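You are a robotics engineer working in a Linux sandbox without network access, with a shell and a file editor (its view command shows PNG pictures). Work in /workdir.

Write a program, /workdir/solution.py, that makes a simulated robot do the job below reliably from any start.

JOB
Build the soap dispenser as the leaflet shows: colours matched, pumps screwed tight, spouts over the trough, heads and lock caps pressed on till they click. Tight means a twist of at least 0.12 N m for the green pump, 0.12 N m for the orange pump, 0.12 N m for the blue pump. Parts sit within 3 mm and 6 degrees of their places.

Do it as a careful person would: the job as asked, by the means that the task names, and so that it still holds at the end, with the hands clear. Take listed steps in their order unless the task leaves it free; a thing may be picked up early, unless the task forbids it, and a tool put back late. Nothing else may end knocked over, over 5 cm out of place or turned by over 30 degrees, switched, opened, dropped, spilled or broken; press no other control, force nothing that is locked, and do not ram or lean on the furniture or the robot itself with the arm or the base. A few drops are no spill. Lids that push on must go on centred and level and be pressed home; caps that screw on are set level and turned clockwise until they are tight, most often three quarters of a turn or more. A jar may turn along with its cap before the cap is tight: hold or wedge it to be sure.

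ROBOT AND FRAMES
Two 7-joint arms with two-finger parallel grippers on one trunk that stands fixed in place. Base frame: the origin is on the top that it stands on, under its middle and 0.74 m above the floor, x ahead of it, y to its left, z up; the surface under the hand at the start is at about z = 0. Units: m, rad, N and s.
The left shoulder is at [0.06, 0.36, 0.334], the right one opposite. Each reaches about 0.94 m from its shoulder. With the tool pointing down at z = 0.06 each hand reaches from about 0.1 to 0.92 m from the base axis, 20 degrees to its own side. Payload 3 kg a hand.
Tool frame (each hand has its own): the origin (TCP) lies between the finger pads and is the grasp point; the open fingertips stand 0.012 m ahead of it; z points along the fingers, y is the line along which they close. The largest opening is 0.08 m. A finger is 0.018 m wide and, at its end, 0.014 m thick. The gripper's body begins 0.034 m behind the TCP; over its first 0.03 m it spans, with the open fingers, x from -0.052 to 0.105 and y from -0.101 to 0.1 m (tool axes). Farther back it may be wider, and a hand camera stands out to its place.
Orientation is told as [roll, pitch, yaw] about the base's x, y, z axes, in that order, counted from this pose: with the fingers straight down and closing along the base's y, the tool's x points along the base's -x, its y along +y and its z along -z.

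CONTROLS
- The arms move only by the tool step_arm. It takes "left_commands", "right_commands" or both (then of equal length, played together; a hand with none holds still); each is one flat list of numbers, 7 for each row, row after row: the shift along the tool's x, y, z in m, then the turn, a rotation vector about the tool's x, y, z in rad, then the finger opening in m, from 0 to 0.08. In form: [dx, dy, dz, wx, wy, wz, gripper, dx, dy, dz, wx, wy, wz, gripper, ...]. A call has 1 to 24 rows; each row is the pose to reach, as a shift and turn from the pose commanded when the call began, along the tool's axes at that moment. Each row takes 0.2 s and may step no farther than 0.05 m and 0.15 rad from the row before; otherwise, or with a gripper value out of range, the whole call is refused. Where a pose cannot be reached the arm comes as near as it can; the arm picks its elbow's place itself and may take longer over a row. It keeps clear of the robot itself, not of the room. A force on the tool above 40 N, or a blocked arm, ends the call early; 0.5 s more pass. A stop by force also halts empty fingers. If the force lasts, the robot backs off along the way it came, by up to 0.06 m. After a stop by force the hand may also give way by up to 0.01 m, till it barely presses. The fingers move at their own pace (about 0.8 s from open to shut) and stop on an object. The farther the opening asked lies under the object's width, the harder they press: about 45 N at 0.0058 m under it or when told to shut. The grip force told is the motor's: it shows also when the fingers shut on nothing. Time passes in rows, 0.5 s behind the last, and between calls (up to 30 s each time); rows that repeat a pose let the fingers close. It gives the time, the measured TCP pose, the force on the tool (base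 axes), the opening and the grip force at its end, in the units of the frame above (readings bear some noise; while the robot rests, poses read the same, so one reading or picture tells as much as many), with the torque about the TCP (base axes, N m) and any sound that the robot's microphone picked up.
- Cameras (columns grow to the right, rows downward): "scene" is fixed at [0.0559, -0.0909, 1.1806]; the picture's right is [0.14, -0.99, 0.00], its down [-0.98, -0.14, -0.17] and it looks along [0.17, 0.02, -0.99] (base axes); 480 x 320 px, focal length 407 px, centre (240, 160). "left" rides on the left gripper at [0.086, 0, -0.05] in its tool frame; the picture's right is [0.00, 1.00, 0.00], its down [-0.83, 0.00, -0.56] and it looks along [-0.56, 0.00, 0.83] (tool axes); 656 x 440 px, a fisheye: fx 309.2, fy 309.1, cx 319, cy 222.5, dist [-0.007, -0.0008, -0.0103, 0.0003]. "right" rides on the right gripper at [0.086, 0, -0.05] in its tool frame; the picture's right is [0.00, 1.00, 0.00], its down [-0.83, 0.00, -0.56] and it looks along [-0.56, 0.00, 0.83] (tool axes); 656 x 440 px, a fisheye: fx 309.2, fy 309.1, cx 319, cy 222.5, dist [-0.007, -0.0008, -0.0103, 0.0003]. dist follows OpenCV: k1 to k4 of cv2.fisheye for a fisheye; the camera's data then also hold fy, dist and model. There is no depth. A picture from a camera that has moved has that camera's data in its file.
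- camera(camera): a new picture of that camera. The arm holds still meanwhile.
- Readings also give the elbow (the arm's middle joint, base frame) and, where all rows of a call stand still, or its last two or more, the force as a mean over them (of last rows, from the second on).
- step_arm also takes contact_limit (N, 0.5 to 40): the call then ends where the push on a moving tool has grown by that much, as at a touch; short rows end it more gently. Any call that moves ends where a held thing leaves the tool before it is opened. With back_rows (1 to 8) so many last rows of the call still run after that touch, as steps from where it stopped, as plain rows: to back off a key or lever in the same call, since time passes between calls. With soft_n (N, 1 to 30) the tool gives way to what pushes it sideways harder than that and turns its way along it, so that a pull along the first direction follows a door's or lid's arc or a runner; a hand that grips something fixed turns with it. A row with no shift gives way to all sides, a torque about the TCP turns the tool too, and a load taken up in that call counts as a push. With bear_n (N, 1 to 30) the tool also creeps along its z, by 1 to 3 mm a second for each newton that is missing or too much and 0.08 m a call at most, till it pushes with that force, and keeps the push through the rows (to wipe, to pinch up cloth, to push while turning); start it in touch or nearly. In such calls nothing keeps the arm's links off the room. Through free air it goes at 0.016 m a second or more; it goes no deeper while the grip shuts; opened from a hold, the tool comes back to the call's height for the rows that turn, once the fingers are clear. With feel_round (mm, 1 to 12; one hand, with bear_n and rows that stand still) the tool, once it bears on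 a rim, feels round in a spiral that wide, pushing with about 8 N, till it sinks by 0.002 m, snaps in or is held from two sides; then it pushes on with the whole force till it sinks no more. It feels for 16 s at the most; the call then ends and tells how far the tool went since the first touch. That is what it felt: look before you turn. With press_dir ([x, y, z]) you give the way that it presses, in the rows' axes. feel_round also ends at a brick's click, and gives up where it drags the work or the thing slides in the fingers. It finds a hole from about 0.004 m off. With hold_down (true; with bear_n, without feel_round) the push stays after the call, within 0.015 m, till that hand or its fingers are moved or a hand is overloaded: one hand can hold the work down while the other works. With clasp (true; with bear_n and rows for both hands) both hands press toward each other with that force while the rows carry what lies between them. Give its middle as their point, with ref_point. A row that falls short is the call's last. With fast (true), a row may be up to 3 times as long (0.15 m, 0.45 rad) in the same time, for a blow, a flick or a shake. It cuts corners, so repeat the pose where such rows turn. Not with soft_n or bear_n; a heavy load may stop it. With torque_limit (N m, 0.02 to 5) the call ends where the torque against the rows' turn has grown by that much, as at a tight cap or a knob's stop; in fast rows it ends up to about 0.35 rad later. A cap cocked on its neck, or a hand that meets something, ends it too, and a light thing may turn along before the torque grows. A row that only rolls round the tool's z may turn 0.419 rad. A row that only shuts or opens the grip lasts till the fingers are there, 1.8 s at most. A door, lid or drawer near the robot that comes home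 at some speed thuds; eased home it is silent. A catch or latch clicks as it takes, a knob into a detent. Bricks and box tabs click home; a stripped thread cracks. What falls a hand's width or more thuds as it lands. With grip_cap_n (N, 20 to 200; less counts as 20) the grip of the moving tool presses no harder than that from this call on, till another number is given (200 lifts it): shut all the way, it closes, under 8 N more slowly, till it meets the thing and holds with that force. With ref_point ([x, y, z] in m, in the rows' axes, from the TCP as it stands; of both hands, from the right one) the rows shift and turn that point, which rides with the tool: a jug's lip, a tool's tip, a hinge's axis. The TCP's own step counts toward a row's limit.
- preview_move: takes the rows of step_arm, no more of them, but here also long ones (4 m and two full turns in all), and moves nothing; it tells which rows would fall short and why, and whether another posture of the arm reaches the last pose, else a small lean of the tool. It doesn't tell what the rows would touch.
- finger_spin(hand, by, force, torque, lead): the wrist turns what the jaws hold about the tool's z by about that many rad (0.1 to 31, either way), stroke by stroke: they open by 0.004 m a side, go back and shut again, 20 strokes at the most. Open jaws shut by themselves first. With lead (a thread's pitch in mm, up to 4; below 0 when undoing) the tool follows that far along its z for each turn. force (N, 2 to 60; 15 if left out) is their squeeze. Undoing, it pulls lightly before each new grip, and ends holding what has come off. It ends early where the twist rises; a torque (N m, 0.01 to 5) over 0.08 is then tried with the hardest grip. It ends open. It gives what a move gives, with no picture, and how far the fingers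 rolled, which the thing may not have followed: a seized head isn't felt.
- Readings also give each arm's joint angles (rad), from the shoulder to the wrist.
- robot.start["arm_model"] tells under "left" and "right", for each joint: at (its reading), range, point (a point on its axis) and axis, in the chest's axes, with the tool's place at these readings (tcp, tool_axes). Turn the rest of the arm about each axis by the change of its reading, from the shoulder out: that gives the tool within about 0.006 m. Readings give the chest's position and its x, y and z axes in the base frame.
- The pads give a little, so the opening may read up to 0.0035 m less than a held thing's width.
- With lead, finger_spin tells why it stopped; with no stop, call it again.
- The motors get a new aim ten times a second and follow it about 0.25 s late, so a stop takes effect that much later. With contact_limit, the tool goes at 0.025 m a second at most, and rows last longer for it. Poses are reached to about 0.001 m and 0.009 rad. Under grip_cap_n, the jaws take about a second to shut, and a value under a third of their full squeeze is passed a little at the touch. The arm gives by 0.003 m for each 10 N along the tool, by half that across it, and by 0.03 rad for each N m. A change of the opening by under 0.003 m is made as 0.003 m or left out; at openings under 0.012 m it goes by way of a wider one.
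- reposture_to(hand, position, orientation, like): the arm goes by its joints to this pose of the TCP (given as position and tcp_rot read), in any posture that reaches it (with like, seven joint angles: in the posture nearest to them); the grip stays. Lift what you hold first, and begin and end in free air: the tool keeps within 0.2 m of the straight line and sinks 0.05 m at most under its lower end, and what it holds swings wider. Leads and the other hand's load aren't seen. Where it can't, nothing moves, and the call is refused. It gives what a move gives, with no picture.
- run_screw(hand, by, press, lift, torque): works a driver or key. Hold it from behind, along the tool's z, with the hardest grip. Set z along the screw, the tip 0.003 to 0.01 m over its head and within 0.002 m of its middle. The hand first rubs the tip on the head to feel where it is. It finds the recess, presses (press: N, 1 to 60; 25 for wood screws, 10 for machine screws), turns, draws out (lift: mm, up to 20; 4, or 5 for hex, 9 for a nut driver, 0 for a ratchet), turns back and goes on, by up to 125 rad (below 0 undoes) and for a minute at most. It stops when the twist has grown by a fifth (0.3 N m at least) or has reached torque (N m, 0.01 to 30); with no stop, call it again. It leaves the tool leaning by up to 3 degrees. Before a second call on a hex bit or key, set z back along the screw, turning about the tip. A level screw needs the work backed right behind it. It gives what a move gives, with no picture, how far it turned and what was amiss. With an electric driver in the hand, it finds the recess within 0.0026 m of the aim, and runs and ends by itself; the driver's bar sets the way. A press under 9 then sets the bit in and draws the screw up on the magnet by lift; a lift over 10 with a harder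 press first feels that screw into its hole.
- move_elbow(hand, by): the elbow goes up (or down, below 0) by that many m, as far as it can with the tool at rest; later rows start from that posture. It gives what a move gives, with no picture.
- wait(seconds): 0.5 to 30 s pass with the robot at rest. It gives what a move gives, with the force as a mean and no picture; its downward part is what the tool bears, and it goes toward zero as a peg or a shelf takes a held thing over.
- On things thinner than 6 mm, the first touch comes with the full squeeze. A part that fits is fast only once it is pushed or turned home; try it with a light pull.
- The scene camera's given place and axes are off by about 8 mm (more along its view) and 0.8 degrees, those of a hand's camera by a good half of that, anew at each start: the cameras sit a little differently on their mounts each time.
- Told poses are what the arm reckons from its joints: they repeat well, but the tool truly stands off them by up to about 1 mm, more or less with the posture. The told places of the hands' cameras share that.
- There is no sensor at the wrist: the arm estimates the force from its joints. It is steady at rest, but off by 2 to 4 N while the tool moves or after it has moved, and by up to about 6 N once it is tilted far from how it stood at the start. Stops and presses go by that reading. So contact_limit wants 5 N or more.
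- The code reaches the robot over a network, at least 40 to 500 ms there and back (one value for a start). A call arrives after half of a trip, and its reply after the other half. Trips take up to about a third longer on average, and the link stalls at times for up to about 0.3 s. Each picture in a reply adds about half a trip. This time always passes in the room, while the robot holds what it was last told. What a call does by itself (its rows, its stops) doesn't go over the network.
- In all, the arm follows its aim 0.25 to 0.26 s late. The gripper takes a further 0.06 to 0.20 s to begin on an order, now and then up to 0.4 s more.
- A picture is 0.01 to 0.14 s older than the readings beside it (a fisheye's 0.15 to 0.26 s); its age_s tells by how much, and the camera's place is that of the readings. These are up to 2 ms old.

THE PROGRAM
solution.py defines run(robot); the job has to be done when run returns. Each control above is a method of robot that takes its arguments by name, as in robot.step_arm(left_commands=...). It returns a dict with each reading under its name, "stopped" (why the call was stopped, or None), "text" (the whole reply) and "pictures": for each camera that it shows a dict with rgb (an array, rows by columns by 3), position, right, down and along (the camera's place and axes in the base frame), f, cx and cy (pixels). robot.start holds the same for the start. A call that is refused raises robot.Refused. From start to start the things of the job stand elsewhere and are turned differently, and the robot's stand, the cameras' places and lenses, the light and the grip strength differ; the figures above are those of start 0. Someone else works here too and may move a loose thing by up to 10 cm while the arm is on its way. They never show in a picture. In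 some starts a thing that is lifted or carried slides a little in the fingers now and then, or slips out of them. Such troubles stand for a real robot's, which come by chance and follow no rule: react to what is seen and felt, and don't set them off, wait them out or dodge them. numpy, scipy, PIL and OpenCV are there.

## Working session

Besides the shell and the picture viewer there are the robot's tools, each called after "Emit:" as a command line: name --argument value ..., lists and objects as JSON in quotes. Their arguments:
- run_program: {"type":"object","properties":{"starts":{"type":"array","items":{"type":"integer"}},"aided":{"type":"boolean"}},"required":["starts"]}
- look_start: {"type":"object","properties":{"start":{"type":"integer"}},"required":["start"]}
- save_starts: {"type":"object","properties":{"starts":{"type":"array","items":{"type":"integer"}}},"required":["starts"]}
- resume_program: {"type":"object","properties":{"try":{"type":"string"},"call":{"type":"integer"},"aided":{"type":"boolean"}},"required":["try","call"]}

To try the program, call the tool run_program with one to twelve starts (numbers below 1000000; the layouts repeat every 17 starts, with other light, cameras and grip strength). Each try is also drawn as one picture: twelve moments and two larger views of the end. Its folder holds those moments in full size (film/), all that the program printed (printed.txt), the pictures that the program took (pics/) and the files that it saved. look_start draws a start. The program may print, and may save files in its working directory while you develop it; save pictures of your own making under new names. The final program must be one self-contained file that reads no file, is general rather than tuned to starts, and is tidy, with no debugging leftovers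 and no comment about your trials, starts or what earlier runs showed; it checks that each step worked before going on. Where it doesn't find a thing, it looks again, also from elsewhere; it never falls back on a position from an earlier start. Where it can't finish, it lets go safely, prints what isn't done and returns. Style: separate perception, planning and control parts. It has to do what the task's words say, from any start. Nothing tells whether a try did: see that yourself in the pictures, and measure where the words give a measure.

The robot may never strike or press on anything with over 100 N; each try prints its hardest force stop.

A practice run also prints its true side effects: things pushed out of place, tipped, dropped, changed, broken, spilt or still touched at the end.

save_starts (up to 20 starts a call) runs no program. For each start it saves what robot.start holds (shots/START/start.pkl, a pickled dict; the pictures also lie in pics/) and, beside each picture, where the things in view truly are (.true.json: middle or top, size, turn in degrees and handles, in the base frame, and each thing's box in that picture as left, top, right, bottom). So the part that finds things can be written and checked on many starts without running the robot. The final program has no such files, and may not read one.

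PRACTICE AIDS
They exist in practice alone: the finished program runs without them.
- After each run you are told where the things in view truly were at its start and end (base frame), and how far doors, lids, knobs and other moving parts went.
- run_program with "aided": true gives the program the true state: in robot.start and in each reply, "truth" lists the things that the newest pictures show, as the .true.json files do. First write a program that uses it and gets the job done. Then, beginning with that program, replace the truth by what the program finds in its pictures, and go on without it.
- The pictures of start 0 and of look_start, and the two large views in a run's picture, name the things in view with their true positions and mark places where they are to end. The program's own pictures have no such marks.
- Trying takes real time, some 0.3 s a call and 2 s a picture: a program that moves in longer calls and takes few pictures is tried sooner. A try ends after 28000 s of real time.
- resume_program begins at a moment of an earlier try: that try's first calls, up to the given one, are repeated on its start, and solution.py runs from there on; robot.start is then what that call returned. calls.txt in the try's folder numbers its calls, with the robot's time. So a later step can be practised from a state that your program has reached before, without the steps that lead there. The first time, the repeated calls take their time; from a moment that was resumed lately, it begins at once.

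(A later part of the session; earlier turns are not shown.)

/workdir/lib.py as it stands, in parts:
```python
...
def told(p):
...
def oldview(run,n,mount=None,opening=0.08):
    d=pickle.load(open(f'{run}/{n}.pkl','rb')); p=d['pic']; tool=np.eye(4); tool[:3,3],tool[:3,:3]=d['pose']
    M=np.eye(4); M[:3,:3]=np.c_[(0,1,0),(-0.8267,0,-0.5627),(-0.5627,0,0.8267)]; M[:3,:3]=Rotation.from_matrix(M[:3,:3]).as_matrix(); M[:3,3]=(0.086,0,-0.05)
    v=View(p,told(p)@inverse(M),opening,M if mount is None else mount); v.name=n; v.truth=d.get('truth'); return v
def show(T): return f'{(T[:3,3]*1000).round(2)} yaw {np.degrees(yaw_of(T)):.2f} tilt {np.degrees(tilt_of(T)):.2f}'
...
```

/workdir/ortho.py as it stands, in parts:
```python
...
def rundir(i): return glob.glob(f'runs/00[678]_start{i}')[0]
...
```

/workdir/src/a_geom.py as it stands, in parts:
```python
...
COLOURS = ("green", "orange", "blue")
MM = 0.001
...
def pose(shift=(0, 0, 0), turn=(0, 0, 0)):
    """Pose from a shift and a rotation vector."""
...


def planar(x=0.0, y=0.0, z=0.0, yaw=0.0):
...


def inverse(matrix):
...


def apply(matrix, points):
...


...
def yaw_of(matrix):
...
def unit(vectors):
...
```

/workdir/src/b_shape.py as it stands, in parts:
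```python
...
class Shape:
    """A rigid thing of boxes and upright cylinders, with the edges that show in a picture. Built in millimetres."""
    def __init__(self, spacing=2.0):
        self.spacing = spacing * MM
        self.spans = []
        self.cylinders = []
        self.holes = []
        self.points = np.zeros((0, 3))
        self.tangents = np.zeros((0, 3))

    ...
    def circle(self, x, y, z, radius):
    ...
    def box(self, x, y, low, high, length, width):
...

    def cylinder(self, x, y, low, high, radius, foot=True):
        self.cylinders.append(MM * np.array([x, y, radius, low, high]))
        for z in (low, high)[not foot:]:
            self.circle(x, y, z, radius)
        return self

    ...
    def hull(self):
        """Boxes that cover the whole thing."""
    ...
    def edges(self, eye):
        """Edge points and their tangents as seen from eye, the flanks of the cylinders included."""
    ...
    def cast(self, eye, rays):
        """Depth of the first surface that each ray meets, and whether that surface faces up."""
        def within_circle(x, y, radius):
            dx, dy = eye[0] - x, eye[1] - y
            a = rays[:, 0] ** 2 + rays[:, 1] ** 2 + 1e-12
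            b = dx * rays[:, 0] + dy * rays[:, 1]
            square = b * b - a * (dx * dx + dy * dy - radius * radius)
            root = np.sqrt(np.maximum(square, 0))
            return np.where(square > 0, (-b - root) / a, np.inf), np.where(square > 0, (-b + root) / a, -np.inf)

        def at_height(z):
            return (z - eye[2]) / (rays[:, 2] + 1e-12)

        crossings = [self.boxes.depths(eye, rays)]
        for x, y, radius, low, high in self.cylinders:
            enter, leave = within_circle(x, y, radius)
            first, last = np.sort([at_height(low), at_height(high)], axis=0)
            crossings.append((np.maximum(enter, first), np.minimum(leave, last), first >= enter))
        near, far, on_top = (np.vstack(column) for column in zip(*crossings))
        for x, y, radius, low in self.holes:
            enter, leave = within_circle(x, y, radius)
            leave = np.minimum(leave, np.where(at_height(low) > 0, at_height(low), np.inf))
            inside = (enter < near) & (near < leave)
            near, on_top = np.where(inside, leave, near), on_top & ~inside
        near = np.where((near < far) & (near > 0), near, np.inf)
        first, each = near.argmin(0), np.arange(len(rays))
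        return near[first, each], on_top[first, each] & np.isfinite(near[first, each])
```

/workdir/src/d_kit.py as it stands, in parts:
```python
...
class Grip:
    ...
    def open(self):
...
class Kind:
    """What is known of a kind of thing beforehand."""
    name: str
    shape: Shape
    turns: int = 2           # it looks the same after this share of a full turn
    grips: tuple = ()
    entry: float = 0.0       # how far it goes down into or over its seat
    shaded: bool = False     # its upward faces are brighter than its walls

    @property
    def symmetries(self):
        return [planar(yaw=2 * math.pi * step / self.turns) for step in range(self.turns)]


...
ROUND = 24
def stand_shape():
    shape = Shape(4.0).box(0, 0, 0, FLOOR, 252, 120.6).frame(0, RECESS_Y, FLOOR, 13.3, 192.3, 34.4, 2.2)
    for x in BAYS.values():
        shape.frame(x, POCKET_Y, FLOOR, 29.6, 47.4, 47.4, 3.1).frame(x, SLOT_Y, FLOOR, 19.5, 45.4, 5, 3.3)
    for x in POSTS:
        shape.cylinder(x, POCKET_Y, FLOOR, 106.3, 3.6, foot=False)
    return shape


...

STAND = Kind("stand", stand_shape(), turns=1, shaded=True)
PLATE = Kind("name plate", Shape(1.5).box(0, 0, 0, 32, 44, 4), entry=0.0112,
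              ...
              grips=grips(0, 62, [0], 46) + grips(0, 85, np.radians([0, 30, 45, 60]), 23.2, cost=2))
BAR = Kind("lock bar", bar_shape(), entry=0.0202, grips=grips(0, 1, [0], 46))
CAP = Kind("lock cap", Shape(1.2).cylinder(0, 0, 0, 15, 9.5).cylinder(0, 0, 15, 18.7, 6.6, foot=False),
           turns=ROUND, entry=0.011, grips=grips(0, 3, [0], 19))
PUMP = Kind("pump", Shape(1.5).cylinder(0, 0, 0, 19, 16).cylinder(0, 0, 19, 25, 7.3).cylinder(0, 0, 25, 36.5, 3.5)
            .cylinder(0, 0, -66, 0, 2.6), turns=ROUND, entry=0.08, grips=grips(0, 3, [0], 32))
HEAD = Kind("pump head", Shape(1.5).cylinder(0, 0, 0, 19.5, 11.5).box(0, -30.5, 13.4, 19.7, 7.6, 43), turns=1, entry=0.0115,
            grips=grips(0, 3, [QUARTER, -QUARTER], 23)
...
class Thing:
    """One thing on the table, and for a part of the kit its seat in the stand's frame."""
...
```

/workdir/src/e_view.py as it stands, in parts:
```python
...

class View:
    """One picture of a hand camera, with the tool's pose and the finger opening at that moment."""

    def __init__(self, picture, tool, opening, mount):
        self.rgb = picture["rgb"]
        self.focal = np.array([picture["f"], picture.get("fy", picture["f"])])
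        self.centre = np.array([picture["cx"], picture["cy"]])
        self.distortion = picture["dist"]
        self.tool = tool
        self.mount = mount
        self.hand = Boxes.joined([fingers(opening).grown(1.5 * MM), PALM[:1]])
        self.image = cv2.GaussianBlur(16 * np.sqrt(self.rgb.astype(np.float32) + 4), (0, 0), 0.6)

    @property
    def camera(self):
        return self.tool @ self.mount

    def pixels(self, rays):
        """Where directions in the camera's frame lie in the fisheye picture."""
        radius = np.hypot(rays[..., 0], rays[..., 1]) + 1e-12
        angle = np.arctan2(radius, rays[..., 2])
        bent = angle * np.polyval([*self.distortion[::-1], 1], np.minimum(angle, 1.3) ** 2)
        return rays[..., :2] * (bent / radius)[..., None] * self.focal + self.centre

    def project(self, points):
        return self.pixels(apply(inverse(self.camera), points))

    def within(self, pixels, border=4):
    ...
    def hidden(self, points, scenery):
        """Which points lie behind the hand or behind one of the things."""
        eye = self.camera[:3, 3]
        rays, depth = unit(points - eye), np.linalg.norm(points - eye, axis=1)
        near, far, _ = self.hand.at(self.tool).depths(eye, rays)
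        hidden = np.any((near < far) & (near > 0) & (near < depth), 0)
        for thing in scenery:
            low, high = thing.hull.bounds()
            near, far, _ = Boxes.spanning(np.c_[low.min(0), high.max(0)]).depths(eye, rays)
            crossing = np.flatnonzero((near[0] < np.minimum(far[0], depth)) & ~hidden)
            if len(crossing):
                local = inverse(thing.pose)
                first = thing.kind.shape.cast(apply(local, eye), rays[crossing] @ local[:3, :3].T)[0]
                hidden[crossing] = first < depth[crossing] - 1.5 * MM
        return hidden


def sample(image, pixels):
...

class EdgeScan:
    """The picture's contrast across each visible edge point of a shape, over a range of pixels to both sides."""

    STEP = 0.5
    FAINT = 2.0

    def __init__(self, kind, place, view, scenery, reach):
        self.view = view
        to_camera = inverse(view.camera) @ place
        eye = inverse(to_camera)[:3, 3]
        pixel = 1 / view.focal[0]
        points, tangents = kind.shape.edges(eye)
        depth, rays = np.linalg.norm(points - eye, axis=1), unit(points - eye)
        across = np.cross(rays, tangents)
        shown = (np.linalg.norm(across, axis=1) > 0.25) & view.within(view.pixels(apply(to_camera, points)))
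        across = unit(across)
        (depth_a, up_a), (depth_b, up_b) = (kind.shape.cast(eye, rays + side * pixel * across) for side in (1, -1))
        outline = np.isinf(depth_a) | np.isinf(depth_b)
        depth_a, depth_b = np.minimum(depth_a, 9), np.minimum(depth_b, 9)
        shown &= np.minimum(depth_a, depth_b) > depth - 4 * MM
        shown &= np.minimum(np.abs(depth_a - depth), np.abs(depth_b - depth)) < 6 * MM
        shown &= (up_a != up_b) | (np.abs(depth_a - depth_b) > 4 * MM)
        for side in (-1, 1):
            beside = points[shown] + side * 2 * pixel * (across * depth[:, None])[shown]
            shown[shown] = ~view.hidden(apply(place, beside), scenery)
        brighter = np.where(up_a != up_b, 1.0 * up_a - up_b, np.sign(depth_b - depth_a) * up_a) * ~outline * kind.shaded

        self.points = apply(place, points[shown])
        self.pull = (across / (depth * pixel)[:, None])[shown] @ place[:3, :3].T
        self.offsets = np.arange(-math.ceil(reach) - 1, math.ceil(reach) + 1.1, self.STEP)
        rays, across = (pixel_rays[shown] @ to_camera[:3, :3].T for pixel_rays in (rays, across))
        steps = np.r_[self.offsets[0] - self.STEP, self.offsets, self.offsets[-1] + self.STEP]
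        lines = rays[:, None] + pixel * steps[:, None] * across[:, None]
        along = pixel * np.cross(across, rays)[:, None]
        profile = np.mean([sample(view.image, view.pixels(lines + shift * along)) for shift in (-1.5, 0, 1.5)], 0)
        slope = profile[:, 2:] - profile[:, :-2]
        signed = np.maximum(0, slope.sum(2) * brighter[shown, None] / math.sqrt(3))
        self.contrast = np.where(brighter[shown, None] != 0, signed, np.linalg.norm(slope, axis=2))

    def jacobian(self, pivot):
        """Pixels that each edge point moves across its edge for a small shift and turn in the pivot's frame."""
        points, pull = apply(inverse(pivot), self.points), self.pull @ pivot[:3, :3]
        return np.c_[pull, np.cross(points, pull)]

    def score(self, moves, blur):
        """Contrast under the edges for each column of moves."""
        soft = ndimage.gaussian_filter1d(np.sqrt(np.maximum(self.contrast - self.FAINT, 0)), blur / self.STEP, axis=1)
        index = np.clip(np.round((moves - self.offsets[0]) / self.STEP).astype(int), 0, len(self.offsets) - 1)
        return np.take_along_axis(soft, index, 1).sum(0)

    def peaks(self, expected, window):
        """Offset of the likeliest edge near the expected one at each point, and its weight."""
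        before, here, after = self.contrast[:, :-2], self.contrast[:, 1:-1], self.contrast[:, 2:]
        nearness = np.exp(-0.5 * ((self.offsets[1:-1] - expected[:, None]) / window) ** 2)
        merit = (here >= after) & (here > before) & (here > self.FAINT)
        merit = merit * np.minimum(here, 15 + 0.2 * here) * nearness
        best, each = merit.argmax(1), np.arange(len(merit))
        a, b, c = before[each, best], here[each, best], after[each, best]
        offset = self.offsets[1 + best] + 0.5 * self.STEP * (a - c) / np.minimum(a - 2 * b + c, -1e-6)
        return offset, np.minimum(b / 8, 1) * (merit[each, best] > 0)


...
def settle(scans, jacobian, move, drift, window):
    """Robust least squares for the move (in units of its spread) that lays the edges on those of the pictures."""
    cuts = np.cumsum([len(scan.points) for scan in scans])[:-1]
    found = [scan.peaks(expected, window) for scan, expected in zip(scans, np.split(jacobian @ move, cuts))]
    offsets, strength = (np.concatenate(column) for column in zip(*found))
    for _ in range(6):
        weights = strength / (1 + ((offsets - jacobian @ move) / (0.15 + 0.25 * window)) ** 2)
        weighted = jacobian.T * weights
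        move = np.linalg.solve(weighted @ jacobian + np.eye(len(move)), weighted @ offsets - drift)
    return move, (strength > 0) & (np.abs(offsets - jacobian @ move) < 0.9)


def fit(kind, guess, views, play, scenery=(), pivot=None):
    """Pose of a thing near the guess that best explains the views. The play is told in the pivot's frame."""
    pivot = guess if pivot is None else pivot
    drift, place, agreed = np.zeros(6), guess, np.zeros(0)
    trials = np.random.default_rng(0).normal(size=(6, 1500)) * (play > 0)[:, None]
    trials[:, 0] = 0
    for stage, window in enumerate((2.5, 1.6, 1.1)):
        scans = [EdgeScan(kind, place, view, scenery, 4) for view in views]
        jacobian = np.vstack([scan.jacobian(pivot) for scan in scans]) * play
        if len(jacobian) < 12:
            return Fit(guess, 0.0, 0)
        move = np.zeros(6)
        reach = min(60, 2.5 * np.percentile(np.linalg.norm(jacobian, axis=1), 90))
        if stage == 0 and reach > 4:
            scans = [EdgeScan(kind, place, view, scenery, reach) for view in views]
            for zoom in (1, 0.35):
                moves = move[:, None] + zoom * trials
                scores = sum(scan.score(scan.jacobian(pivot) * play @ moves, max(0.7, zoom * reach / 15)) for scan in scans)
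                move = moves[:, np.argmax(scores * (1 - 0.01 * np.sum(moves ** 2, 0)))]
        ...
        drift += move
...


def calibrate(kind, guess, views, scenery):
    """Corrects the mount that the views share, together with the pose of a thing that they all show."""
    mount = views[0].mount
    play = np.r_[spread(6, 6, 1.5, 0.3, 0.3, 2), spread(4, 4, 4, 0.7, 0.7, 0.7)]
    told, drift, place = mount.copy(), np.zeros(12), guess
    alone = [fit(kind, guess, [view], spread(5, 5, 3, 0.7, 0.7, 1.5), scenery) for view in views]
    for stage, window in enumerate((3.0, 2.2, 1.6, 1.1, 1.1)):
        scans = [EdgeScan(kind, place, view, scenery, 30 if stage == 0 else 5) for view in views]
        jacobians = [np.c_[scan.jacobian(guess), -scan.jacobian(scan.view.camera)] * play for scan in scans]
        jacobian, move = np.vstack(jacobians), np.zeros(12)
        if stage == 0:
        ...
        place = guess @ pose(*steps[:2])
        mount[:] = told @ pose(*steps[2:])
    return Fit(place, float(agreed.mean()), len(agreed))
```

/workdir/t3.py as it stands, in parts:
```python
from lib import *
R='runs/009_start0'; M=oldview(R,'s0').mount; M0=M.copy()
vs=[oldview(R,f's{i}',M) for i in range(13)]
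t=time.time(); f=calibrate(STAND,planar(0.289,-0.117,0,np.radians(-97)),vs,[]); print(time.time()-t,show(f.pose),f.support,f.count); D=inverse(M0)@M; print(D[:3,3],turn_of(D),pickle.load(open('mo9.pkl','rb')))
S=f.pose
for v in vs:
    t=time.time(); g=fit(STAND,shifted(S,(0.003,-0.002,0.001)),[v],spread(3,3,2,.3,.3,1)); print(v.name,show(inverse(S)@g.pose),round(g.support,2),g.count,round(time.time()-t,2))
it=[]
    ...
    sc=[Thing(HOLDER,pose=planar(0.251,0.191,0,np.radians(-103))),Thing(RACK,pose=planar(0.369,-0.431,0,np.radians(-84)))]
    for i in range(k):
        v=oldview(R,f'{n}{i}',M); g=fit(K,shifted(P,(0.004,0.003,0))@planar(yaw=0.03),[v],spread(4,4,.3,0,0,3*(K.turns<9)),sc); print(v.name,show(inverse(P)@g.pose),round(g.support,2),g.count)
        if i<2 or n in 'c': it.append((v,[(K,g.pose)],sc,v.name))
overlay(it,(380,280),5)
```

View /workdir/pics/a.png

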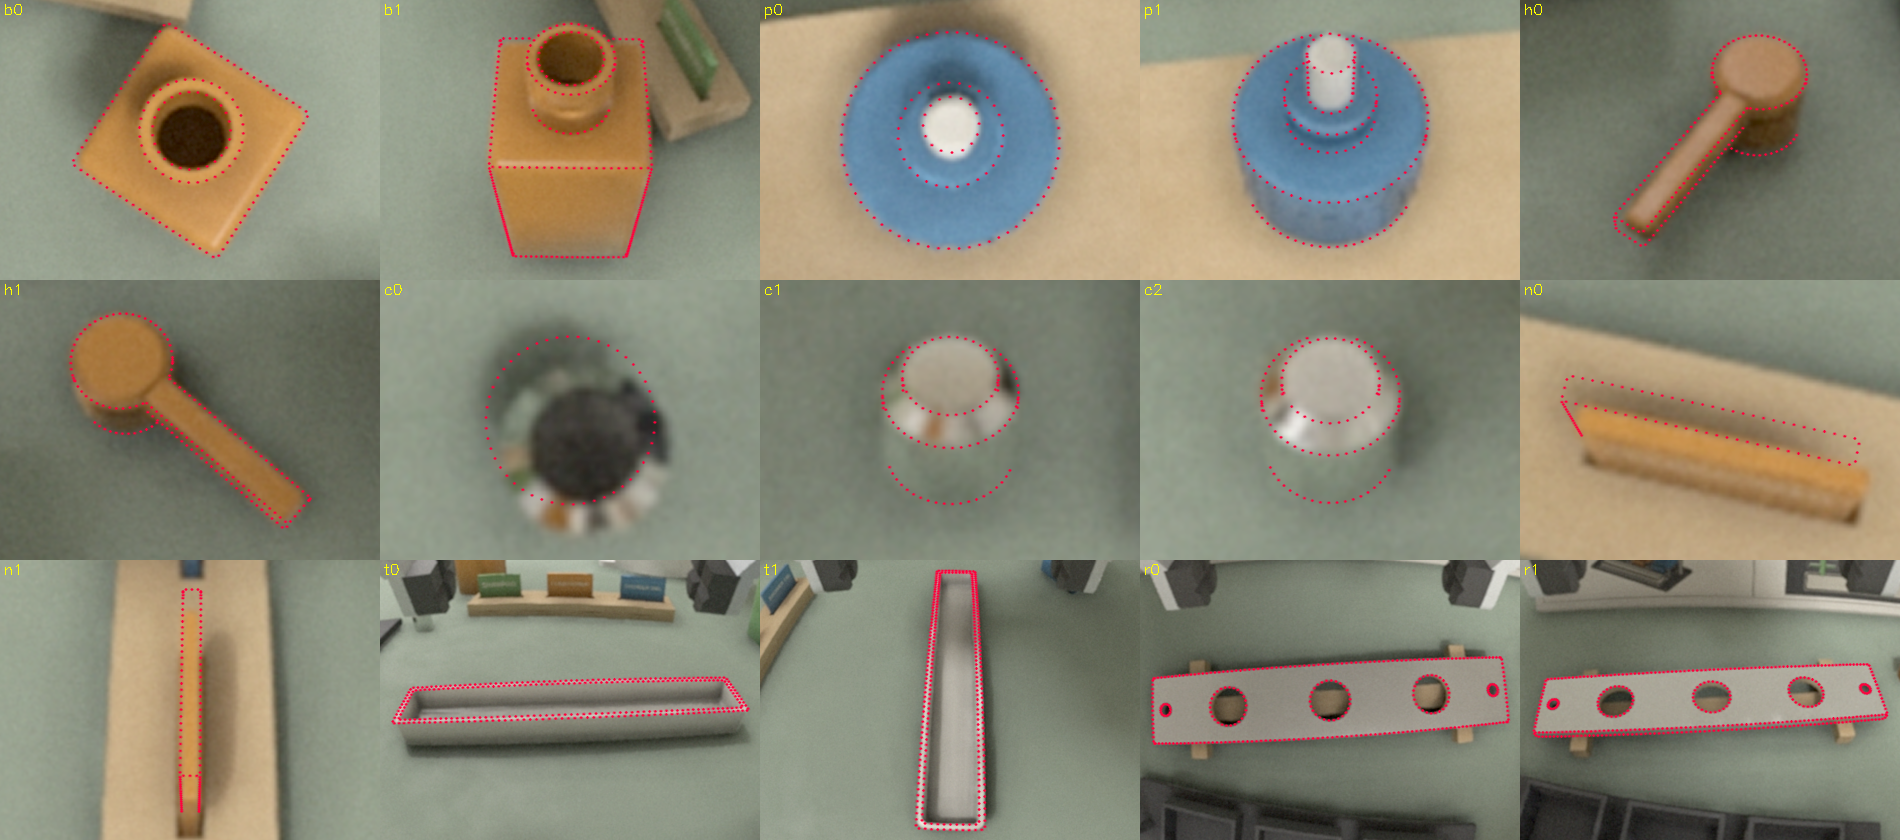

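```bash
cd /workdir; cat > lay.py <<'EOF'
from lib import *
import json
from ortho import rundir
KN={'dispenser stand':STAND,'square bottle':BOTTLE,'name plate':PLATE,'lock bar':BAR,'drip trough':TROUGH,'pump':PUMP,'pump head':HEAD,'lock cap':CAP}
def thing_of(t):
    n=t['name']; col=n.split()[0] if n.split()[0] in COLOURS else ''
    K=KN.get(n[len(col):].strip())
    if K is None: return None
    P=planar(*t['centre'],np.radians(t['yaw']))
    if K is HEAD: P=P@pose(turn=(np.radians(t['tilt']),0,0))@planar(0,0.0205,-0.01)
    elif K is PUMP: P[2,3]=0.09
    else: P[2,3]=t['foot_top_z'][0]
    return Thing(K,col,pose=P)
def layout(i):
    L=[]
    for f in glob.glob(f'{rundir(i)}/*.pkl'):
        L+=pickle.load(open(f,'rb')).get('truth') or []
    for f in glob.glob(f'shots/{i}/pics/*.true.json'): L+=json.load(open(f))['things']
    out={}
    for t in L:
        th=thing_of(t)
        if th: out[t['name']+(str(t['centre']) if th.kind is CAP else '')]=th
    return list(out.values())
if __name__=='__main__':
    Ls=[[(t.kind.name,t.colour,t.pose) for t in layout(i)] for i in range(17)]; pickle.dump(Ls,open('layouts.pkl','wb'))
    print([sum(k=='lock cap' for k,_,_ in L) for L in Ls],[len(L) for L in Ls])
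EOF
python lay.py; cat > t4.py <<'EOF'
from lay import *
try:
    import matplotlib; print('mpl')
except Exception as e: print(e)
W=np.zeros((1000,1900,3),np.uint8)+255
cols={'green':(0,160,0),'orange':(255,100,0),'blue':(0,0,255),'wood':(150,100,60),'table':(0,200,200),'stand':(0,0,0),'lock bar':(255,0,255),'trough':(255,150,200),'lock cap':(255,0,0)}
allp=[]
for i in range(17):
    L=layout(i); by={str(t):t for t in L}
    L+=[Thing(HOLDER,pose=planar(*by['orange name plate'].pose[:2,3],0,yaw_of(by['orange name plate'].pose))),Thing(RACK,pose=planar(*by['blue pump'].pose[:2,3],0,yaw_of(by['blue pump'].pose)))]
    for n in('left0','left2','right0','right2'):
        v=oldview(rundir(i),n); im=cv2.GaussianBlur(v.rgb.astype('f'),(0,0),0.8)+4
        g=np.c_[np.random.uniform(0.1,0.5,1500),np.random.uniform(-0.5,0.5,1500),np.zeros(1500)]; uv=v.project(g); ok=v.within(uv)&~v.hidden(g,L)
        tb=sample(im,uv[ok]); ref=np.median(tb,0); 
        if n in('left0','right0'): print(i,n,ref.round(),end=' | ')
        pts=[('table',tb[:40])]
        for t in L:
            b=t.hull[:1] if t.kind in(PUMP,BOTTLE,PLATE,STAND,RACK,HOLDER,BAR) else t.hull[-1:]
            if t.kind is TROUGH: b=t.hull[-1:]
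            r=np.random.uniform(-1,1,(60,3))*0.6; r[:20,2]=1; r[20:40,0]=np.sign(r[20:40,0]); r[40:,1]=np.sign(r[40:,1])
            if t.kind in(PUMP,HEAD,CAP): r[:,:2]*=0.6; r=r[np.hypot(r[:,0],r[:,1])>0.45] if t.kind is PUMP else r
            if t.kind in(STAND,BAR,RACK,HOLDER,TROUGH): r=r[:20]
            if t.kind is PLATE: r[:,2]=np.clip(r[:,2],0,0.8); r[:,0]*=0.7
            P=apply(b.poses[0],r*b.halves[0]); uv=v.project(P); ok=v.within(uv)&~v.hidden(P,[o for o in L if o is not t])
            if ok.any(): pts.append((t.colour or ('wood' if t.kind in(HOLDER,RACK) else t.kind.name),sample(im,uv[ok])[:25]))
        for k,c in pts:
            l=np.log(c/ref); allp+=[(k,*x) for x in l]
import random; random.shuffle(allp)
for k,r,g,b in allp:
    cv2.circle(W,(int(400+(r-g)*500),int(400-(b-g)*450)),1,cols[k],-1)
    cv2.circle(W,(int(1300+(r-b)*400),int(350-g*350)),1,cols[k],-1)
for t in np.arange(-1,1.3,0.2): cv2.putText(W,f'{t:.1f}',(int(400+t*500),995),0,.4,0); cv2.putText(W,f'{t:.1f}',(0,int(400-t*450)),0,.4,0); cv2.putText(W,f'{t:.1f}',(int(1300+t*400),975),0,.4,0); cv2.putText(W,f'{t:.1f}',(1860,int(350-t*350)),0,.4,0)
cv2.imwrite('pics/a.png',W[...,::-1])
EOF
python t4.py
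```

```text
[1, 1, 1, 1, 1, 1, 2, 1, 1, 1, 1, 1, 1, 2, 1, 2, 1] [16, 16, 16, 16, 16, 16, 17, 16, 16, 16, 16, 16, 16, 17, 16, 17, 16]
No module named 'matplotlib'
0 left0 [107. 115.  96.] | 0 right0 [109. 118.  99.] | 1 left0 [109. 125. 107.] | 1 right0 [ 92. 108.  96.] | 2 left0 [109. 114.  92.] | 2 right0 [143. 161. 131.] | 3 left0 [104. 114.  95.] | 3 right0 [119. 125. 104.] | 4 left0 [87. 94. 79.] | 4 right0 [107. 118.  99.] | 5 left0 [116. 130. 115.] | 5 right0 [117. 125. 105.] | 6 left0 [119. 134. 120.] | 6 right0 [112. 129. 117.] | 7 left0 [109. 118.  99.] | 7 right0 [112. 116.  96.] | 8 left0 [119. 123. 102.] | 8 right0 [ 92. 100.  85.] | 9 left0 [125. 131. 111.] | 9 right0 [116. 120.  96.] | 10 left0 [108. 113.  93.] | 10 right0 [124. 129. 104.] | 11 left0 [106. 110.  88.] | 11 right0 [122. 126. 101.] | 12 left0 [125. 139. 114.] | 12 right0 [ 98. 109.  92.] | 13 left0 [117. 128. 106.] | 13 right0 [103. 108.  90.] | 14 left0 [118. 132. 110.] | 14 right0 [118. 123.  97.] | 15 left0 [88. 93. 78.] | 15 right0 [108. 119.  98.] | 16 left0 [119. 123.  96.] | 16 right0 [129. 138. 109.] | 
```

View /workdir/pics/a.png

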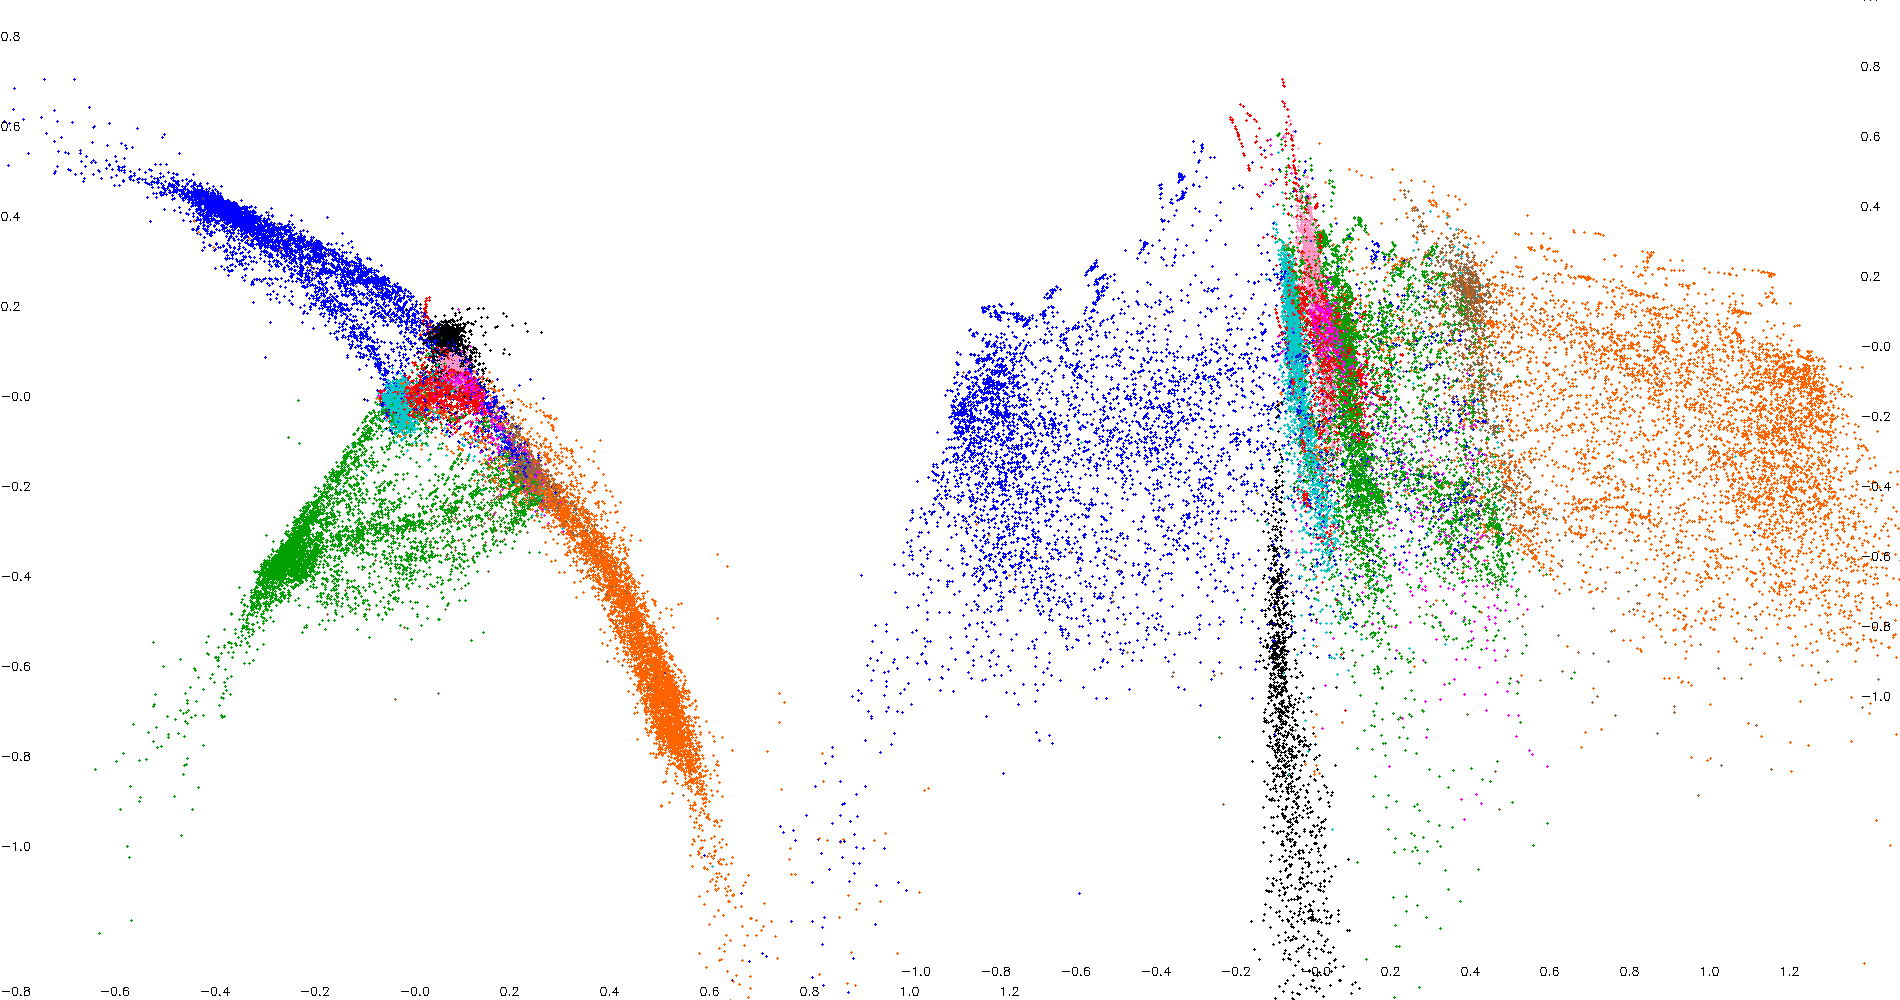

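```bash
cd /workdir; python - <<'EOF'
import re
s=open('src/b_shape.py').read()
s=s.replace("""        self.holes = []
        self.points""","""        self.holes = []
        self.plain = []
        self.points""")
s=s.replace("""    def cylinder(self, x, y, low, high, radius, foot=True):
        self.cylinders.append(MM * np.array([x, y, radius, low, high]))
""","""    def cylinder(self, x, y, low, high, radius, foot=True, plain=False):
        \"\"\"An upright cylinder; a plain one does not have the colour of the thing.\"\"\"
        self.cylinders.append(MM * np.array([x, y, radius, low, high]))
        self.plain.append(plain)
""")
s=s.replace('''"""Depth of the first surface that each ray meets, and whether that surface faces up."""''','''"""Depth of the first surface that each ray meets, whether it faces up and whether it has the thing's colour."""''')
s=s.replace("""        return near[first, each], on_top[first, each] & np.isfinite(near[first, each])""",
"""        hit = np.isfinite(near[first, each])
        return near[first, each], hit & on_top[first, each], hit & ~np.array([False] * len(self.spans) + self.plain)[first]""")
open('src/b_shape.py','w').write(s)

s=open('src/d_kit.py').read()
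s=s.replace("    shaded: bool = False     # its upward faces are brighter than its walls\n","    matte: bool = True       # its upward faces are brighter than its walls\n")
s=s.replace("FLOOR, 106.3, 3.6, foot=False)","FLOOR, 106.3, 3.6, foot=False, plain=True)").replace("turns=1, shaded=True)","turns=1)")
s=s.replace("""cylinder(0, 0, 19, 25, 7.3).cylinder(0, 0, 25, 36.5, 3.5)
            .cylinder(0, 0, -66, 0, 2.6), turns=ROUND""","""cylinder(0, 0, 19, 25, 7.3)
            .cylinder(0, 0, 25, 36.5, 3.5, plain=True).cylinder(0, 0, -66, 0, 2.6, plain=True),
            turns=ROUND""")
s=s.replace("turns=ROUND, entry=0.011, grips","turns=ROUND, entry=0.011, matte=False, grips")
s=s.replace("Shape(1.5).cylinder(0, 0, 0, 19.5, 11.5).box(0, -30.5, 13.4, 19.7, 7.6, 43), turns=1, entry=0.0115,","Shape(1.5).cylinder(0, 0, 0, 14, 10.3).cylinder(0, 0, 14, 19.5, 11.5)\n            .box(0, -30.5, 13.2, 19.3, 6.6, 41), turns=1, entry=0.0115,")
open('src/d_kit.py','w').write(s)

s=open('src/e_view.py').read()
s=s.replace('''class View:
    """One picture of a hand camera, with the tool's pose and the finger opening at that moment."""

    def __init__(self, picture, tool, opening, mount):
''','''# Logarithms of red and of blue over green, counted from those of the table top.
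TINTS = {"table": (0, 0), "green": (-0.22, -0.35), "orange": (0.52, -0.66), "blue": (-0.34, 0.4),
         "wood": (0.26, -0.16), "grey": (0.11, 0.09)}


def likeness(tints, name):
    """From 0 to 1: how much nearer the tints lie to the named one than to any other."""
    away = {key: np.hypot(tints[..., 0] - red, tints[..., 1] - blue) for key, (red, blue) in TINTS.items()}
    own = away.pop(name)
    other = np.min(list(away.values()), 0)
    return np.clip(0.5 + (other - own) / (other + own), 0, 1)


@dataclass
class Camera:
    """What is learnt about a hand camera: its pose in the tool's frame and the tint in which it shows the table."""
    mount: np.ndarray
    table_tint: np.ndarray


class View:
    """One picture of a hand camera, with the tool's pose and the finger opening at that moment."""

    def __init__(self, picture, tool, opening, camera):
''')
s=s.replace("""        self.mount = mount
        self.hand =""","""        self.camera = camera
        self.hand =""")
s=s.replace("""(0, 0), 0.6)

    @property
    def camera(self):
        return self.tool @ self.mount
""","""(0, 0), 0.6)
        logs = np.log(cv2.GaussianBlur(self.rgb.astype(np.float32), (0, 0), 0.8) + 4)
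        self.raw_tint = logs[..., ::2] - logs[..., 1:2]
        self.brightness = logs[..., 1].copy()

    @property
    def pose(self):
        return self.tool @ self.camera.mount

    def likeness(self, pixels, name):
        return likeness(sample(self.raw_tint, pixels) - self.camera.table_tint, name)
""")
s=s.replace("inverse(self.camera), points","inverse(self.pose), points").replace("eye = self.camera[:3, 3]","eye = self.pose[:3, 3]")
s=s.replace("inverse(view.camera)","inverse(view.pose)").replace("scan.view.camera)","scan.view.pose)").replace("mount = views[0].mount\n","camera = views[0].camera\n").replace("told, drift, place = mount.copy()","told, drift, place = camera.mount").replace("mount[:] = told","camera.mount = told")
a=s.index("class EdgeScan"); b=s.index("    def jacobian(self, pivot)")
s=s[:a]+'''class EdgeScan:
    """The picture's contrast across each visible edge point of a thing, over a range of pixels to both sides."""

    STEP = 0.5
    FAINT = 1.5

    def __init__(self, thing, place, view, scenery, reach):
        self.view = view
        shape, pixel = thing.kind.shape, 1 / view.focal[0]
        to_camera = inverse(view.pose) @ place
        eye = inverse(to_camera)[:3, 3]
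        points, tangents = shape.edges(eye)
        depth, rays = np.linalg.norm(points - eye, axis=1), unit(points - eye)
        across = np.cross(rays, tangents)
        shown = (np.linalg.norm(across, axis=1) > 0.25) & view.within(view.pixels(apply(to_camera, points)))
        across = unit(across)
        depths, upward, coloured = np.swapaxes([shape.cast(eye, rays + side * pixel * across) for side in (1, -1)], 0, 1)
        outline = np.isinf(depths).any(0)
        beyond = np.minimum(depths, 9) - depth
        slant = 2 * MM + 0.012 * np.sqrt(depth)
        shown &= (beyond.min(0) > -slant) & (np.abs(beyond).min(0) < slant)
        shown &= (upward[0] != upward[1]) | (coloured[0] != coloured[1]) | (np.abs(beyond[0] - beyond[1]) > slant)
        for side in (-1, 1):
            beside = points[shown] + side * 2 * pixel * (across * depth[:, None])[shown]
            shown[shown] = ~view.hidden(apply(place, beside), scenery)
        brighter = np.where(upward[0] != upward[1], upward[0] - upward[1], np.sign(beyond[1] - beyond[0]) * upward[0])
        brighter = (brighter * thing.kind.matte * ~outline * coloured.all(0))[shown, None]

        self.points = apply(place, points[shown])
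        self.pull = (across / (depth * pixel)[:, None])[shown] @ place[:3, :3].T
        steps = np.arange(-math.ceil(reach) - 3, math.ceil(reach) + 3.1, self.STEP)
        self.offsets = steps[4:-4]
        rays, across = (vectors[shown] @ to_camera[:3, :3].T for vectors in (rays, across))
        lines = rays[:, None] + pixel * steps[:, None] * across[:, None]
        along = pixel * np.cross(across, rays)[:, None]
        profile = np.mean([sample(view.image, view.pixels(lines + shift * along)) for shift in (-1.5, 0, 1.5)], 0)
        slope = profile[:, 5:-3] - profile[:, 3:-5]
        self.contrast = np.where(brighter != 0, np.maximum(0, slope.sum(2) * brighter / math.sqrt(3)),
                                 np.linalg.norm(slope, axis=2))
        self.trust = np.ones_like(self.contrast)
        if thing.colour:
            alike = view.likeness(view.pixels(lines), thing.colour)
            for seen, wanted in zip((alike[:, 8:], alike[:, :-8]), coloured[:, shown, None]):
                self.trust *= np.where(wanted, 0.05 + 0.95 * seen, 1 - 0.8 * seen)

'''+s[b:]
s=s.replace("""        soft = ndimage.gaussian_filter1d(np.sqrt(np.maximum(self.contrast - self.FAINT, 0)), blur / self.STEP, axis=1)
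""","""        soft = self.trust * np.sqrt(np.maximum(self.contrast - self.FAINT, 0))
        soft = ndimage.gaussian_filter1d(soft, blur / self.STEP, axis=1)
""")
s=s.replace("merit = merit * np.minimum(here, 15 + 0.2 * here) * nearness","merit = merit * np.minimum(here, 15 + 0.2 * here) * nearness * self.trust[:, 1:-1]")
s=s.replace("return offset, np.minimum(b / 8, 1) * (merit[each, best] > 0)","return offset, np.minimum(b / 8, 1) * self.trust[each, 1 + best] * (merit[each, best] > 0)")
s=s.replace("return move, (strength > 0) &","return move, (strength > 0.15) &")
s=s.replace("def fit(kind, guess","def fit(thing, guess").replace("EdgeScan(kind, place","EdgeScan(thing, place").replace("def calibrate(kind, guess","def calibrate(thing, guess").replace("[fit(kind, guess","[fit(thing, guess")
open('src/e_view.py','w').write(s)

s=open('lib.py').read()
s=s.replace("""    v=View(p,told(p)@inverse(M),opening,M if mount is None else mount);""","""    v=View(p,told(p)@inverse(M),opening,Camera(M,None) if mount is None else mount)
    if v.camera.table_tint is None: v.camera.table_tint=mode_tint(v)
    v.x=0;""")
s+='''
def mode_tint(v):
    t=v.raw_tint[20:-20:3,100:-100:3].reshape(-1,2); c=np.median(t,0)
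    for r in(0.1,0.06,0.04,0.03,0.03): c=t[np.linalg.norm(t-c,axis=1)<r].mean(0)
    return c
'''
open('lib.py','w').write(s)
s=open('t3.py').read()
s=s.replace("M=oldview(R,'s0').mount; M0=M.copy()","M=oldview(R,'b0').camera; M0=M.mount.copy(); ST=Thing(STAND)").replace("calibrate(STAND","calibrate(ST").replace("fit(STAND","fit(ST").replace("inverse(M0)@M;","inverse(M0)@M.mount;")
s=s.replace("    for i in range(k):\n","    K=Thing(K,dict(b='orange',p='blue',h='orange',n='orange').get(n,''))\n    for i in range(k):\n").replace("K.turns","K.kind.turns").replace("round(g.support,2),g.count)\n        if i","round(g.support,2),g.count,mode_tint(v))\n        if i")
open('t3.py','w').write(s)
EOF
python t3.py
```

```text
2.0688555240631104 [ 286.79 -114.95    0.01] yaw -97.76 tilt 0.19 0.8073786407766991 10300
[0.0008 0.0007 0.0019] [-0.0082  0.0053  0.0052] {'right': array([ 0.0007,  0.0004,  0.002 , -0.0092,  0.006 ,  0.0053])}
s0 [-0.28  0.02 -0.1 ] yaw 0.02 tilt 0.09 0.92 842 0.1
s1 [-0.14  0.17  0.28] yaw 0.06 tilt 0.10 0.88 729 0.06
s2 [0.19 0.19 0.09] yaw 0.00 tilt 0.03 0.93 769 0.07
s3 [ 0.04 -0.01 -0.13] yaw -0.05 tilt 0.19 0.88 744 0.07
s4 [-0.14  0.08 -0.15] yaw -0.02 tilt 0.12 0.89 784 0.08
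s5 [-0.21 -0.08  0.21] yaw 0.02 tilt 0.05 0.95 660 0.07
s6 [-0.14  0.22 -0.27] yaw -0.10 tilt 0.37 0.62 880 0.08
s7 [0.11 0.38 0.04] yaw 0.02 tilt 0.23 0.73 917 0.08
s8 [ 0.05 -0.24  0.07] yaw -0.00 tilt 0.07 0.66 808 0.07
s9 [-0.94 -0.3  -1.47] yaw -0.09 tilt 0.18 0.7 896 0.08
s10 [ 0.08 -0.38  0.09] yaw 0.02 tilt 0.07 0.94 819 0.08
s11 [ 0.16 -0.06 -0.21] yaw 0.02 tilt 0.17 0.85 741 0.07
s12 [0.05 0.1  0.12] yaw -0.03 tilt 0.18 0.88 711 0.07
b0 [-0.36 -0.42  0.22] yaw -0.07 tilt 0.00 0.95 151 [-0.0811 -0.1526]
b1 [-0.29 -0.63 -0.21] yaw -0.01 tilt 0.00 0.66 286 [-0.082  -0.1608]
b2 [-0.61 -0.48 -0.21] yaw 0.41 tilt 0.00 0.61 284 [-0.0775 -0.1502]
b3 [-0.46  0.16 -0.54] yaw -0.96 tilt 0.00 0.67 287 [-0.0739 -0.1476]
p0 [ 0.77 -0.09 -0.18] yaw 1.72 tilt 0.00 0.82 106 [-0.0793 -0.1685]
p1 [ 0.58  0.24 -0.14] yaw 1.72 tilt 0.00 0.71 189 [-0.08   -0.1678]
p2 [ 0.72 -0.24 -0.02] yaw 1.72 tilt 0.00 0.64 182 [-0.0791 -0.1709]
p3 [ 0.86 -0.4  -0.07] yaw 1.72 tilt 0.00 0.54 190 [-0.077 -0.159]
p4 [ 0.74 -0.34  0.  ] yaw 1.72 tilt 0.00 0.57 260 [ 0.0399 -0.1364]
p5 [ 0.32 -0.06  0.07] yaw 1.72 tilt 0.00 0.57 242 [ 0.0429 -0.1067]
h0 [ 1.12 -1.1  -0.05] yaw -0.76 tilt 0.00 0.53 182 [-0.0753 -0.1729]
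h1 [ 0.19 -0.98 -0.01] yaw 0.71 tilt 0.00 0.66 188 [-0.0782 -0.1814]
h2 [ 0.01 -0.37  0.01] yaw 0.27 tilt 0.00 0.65 159 [-0.0806 -0.1731]
c0 [ 3.73  1.94 -0.01] yaw 1.72 tilt 0.00 0.44 50 [-0.082  -0.1575]
c1 [ 0.09  0.36 -0.04] yaw 1.72 tilt 0.00 0.83 120 [-0.0802 -0.1616]
c2 [ 0.06  0.01 -0.04] yaw 1.72 tilt 0.00 0.73 108 [-0.0808 -0.1581]
n0 [-0.11 -0.16 -0.05] yaw -0.77 tilt 0.00 0.85 68 [-0.0863 -0.1658]
n1 [-5.92 -0.02 -0.01] yaw -0.30 tilt 0.00 0.76 106 [-0.0851 -0.1668]
n2 [ 0.01 -0.05 -0.1 ] yaw -0.12 tilt 0.00 0.63 101 [-0.0819 -0.164 ]
n3 [ 0.36  0.93 -0.1 ] yaw -1.19 tilt 0.00 0.75 100 [-0.0817 -0.1632]
t0 [ 0.25  0.24 -0.27] yaw -0.48 tilt 0.00 0.98 290 [-0.0808 -0.1626]
t1 [-0.46  0.32  0.08] yaw -0.39 tilt 0.00 0.84 290 [-0.0854 -0.1699]
t2 [-0.44  0.43  0.14] yaw -0.37 tilt 0.00 0.93 290 [-0.0857 -0.1661]
t3 [-0.76  0.13 -0.06] yaw -0.40 tilt 0.00 0.92 290 [-0.0845 -0.1753]
r0 [ 0.53 -0.53 -0.03] yaw 0.05 tilt 0.00 0.91 395 [-0.0796 -0.1769]
r1 [ 0.48 -0.49  0.22] yaw 0.08 tilt 0.00 0.92 393 [ 0.0329 -0.1091]
r2 [ 0.93 -0.2   0.11] yaw -0.01 tilt 0.00 0.78 438 [-0.0789 -0.1797]
```

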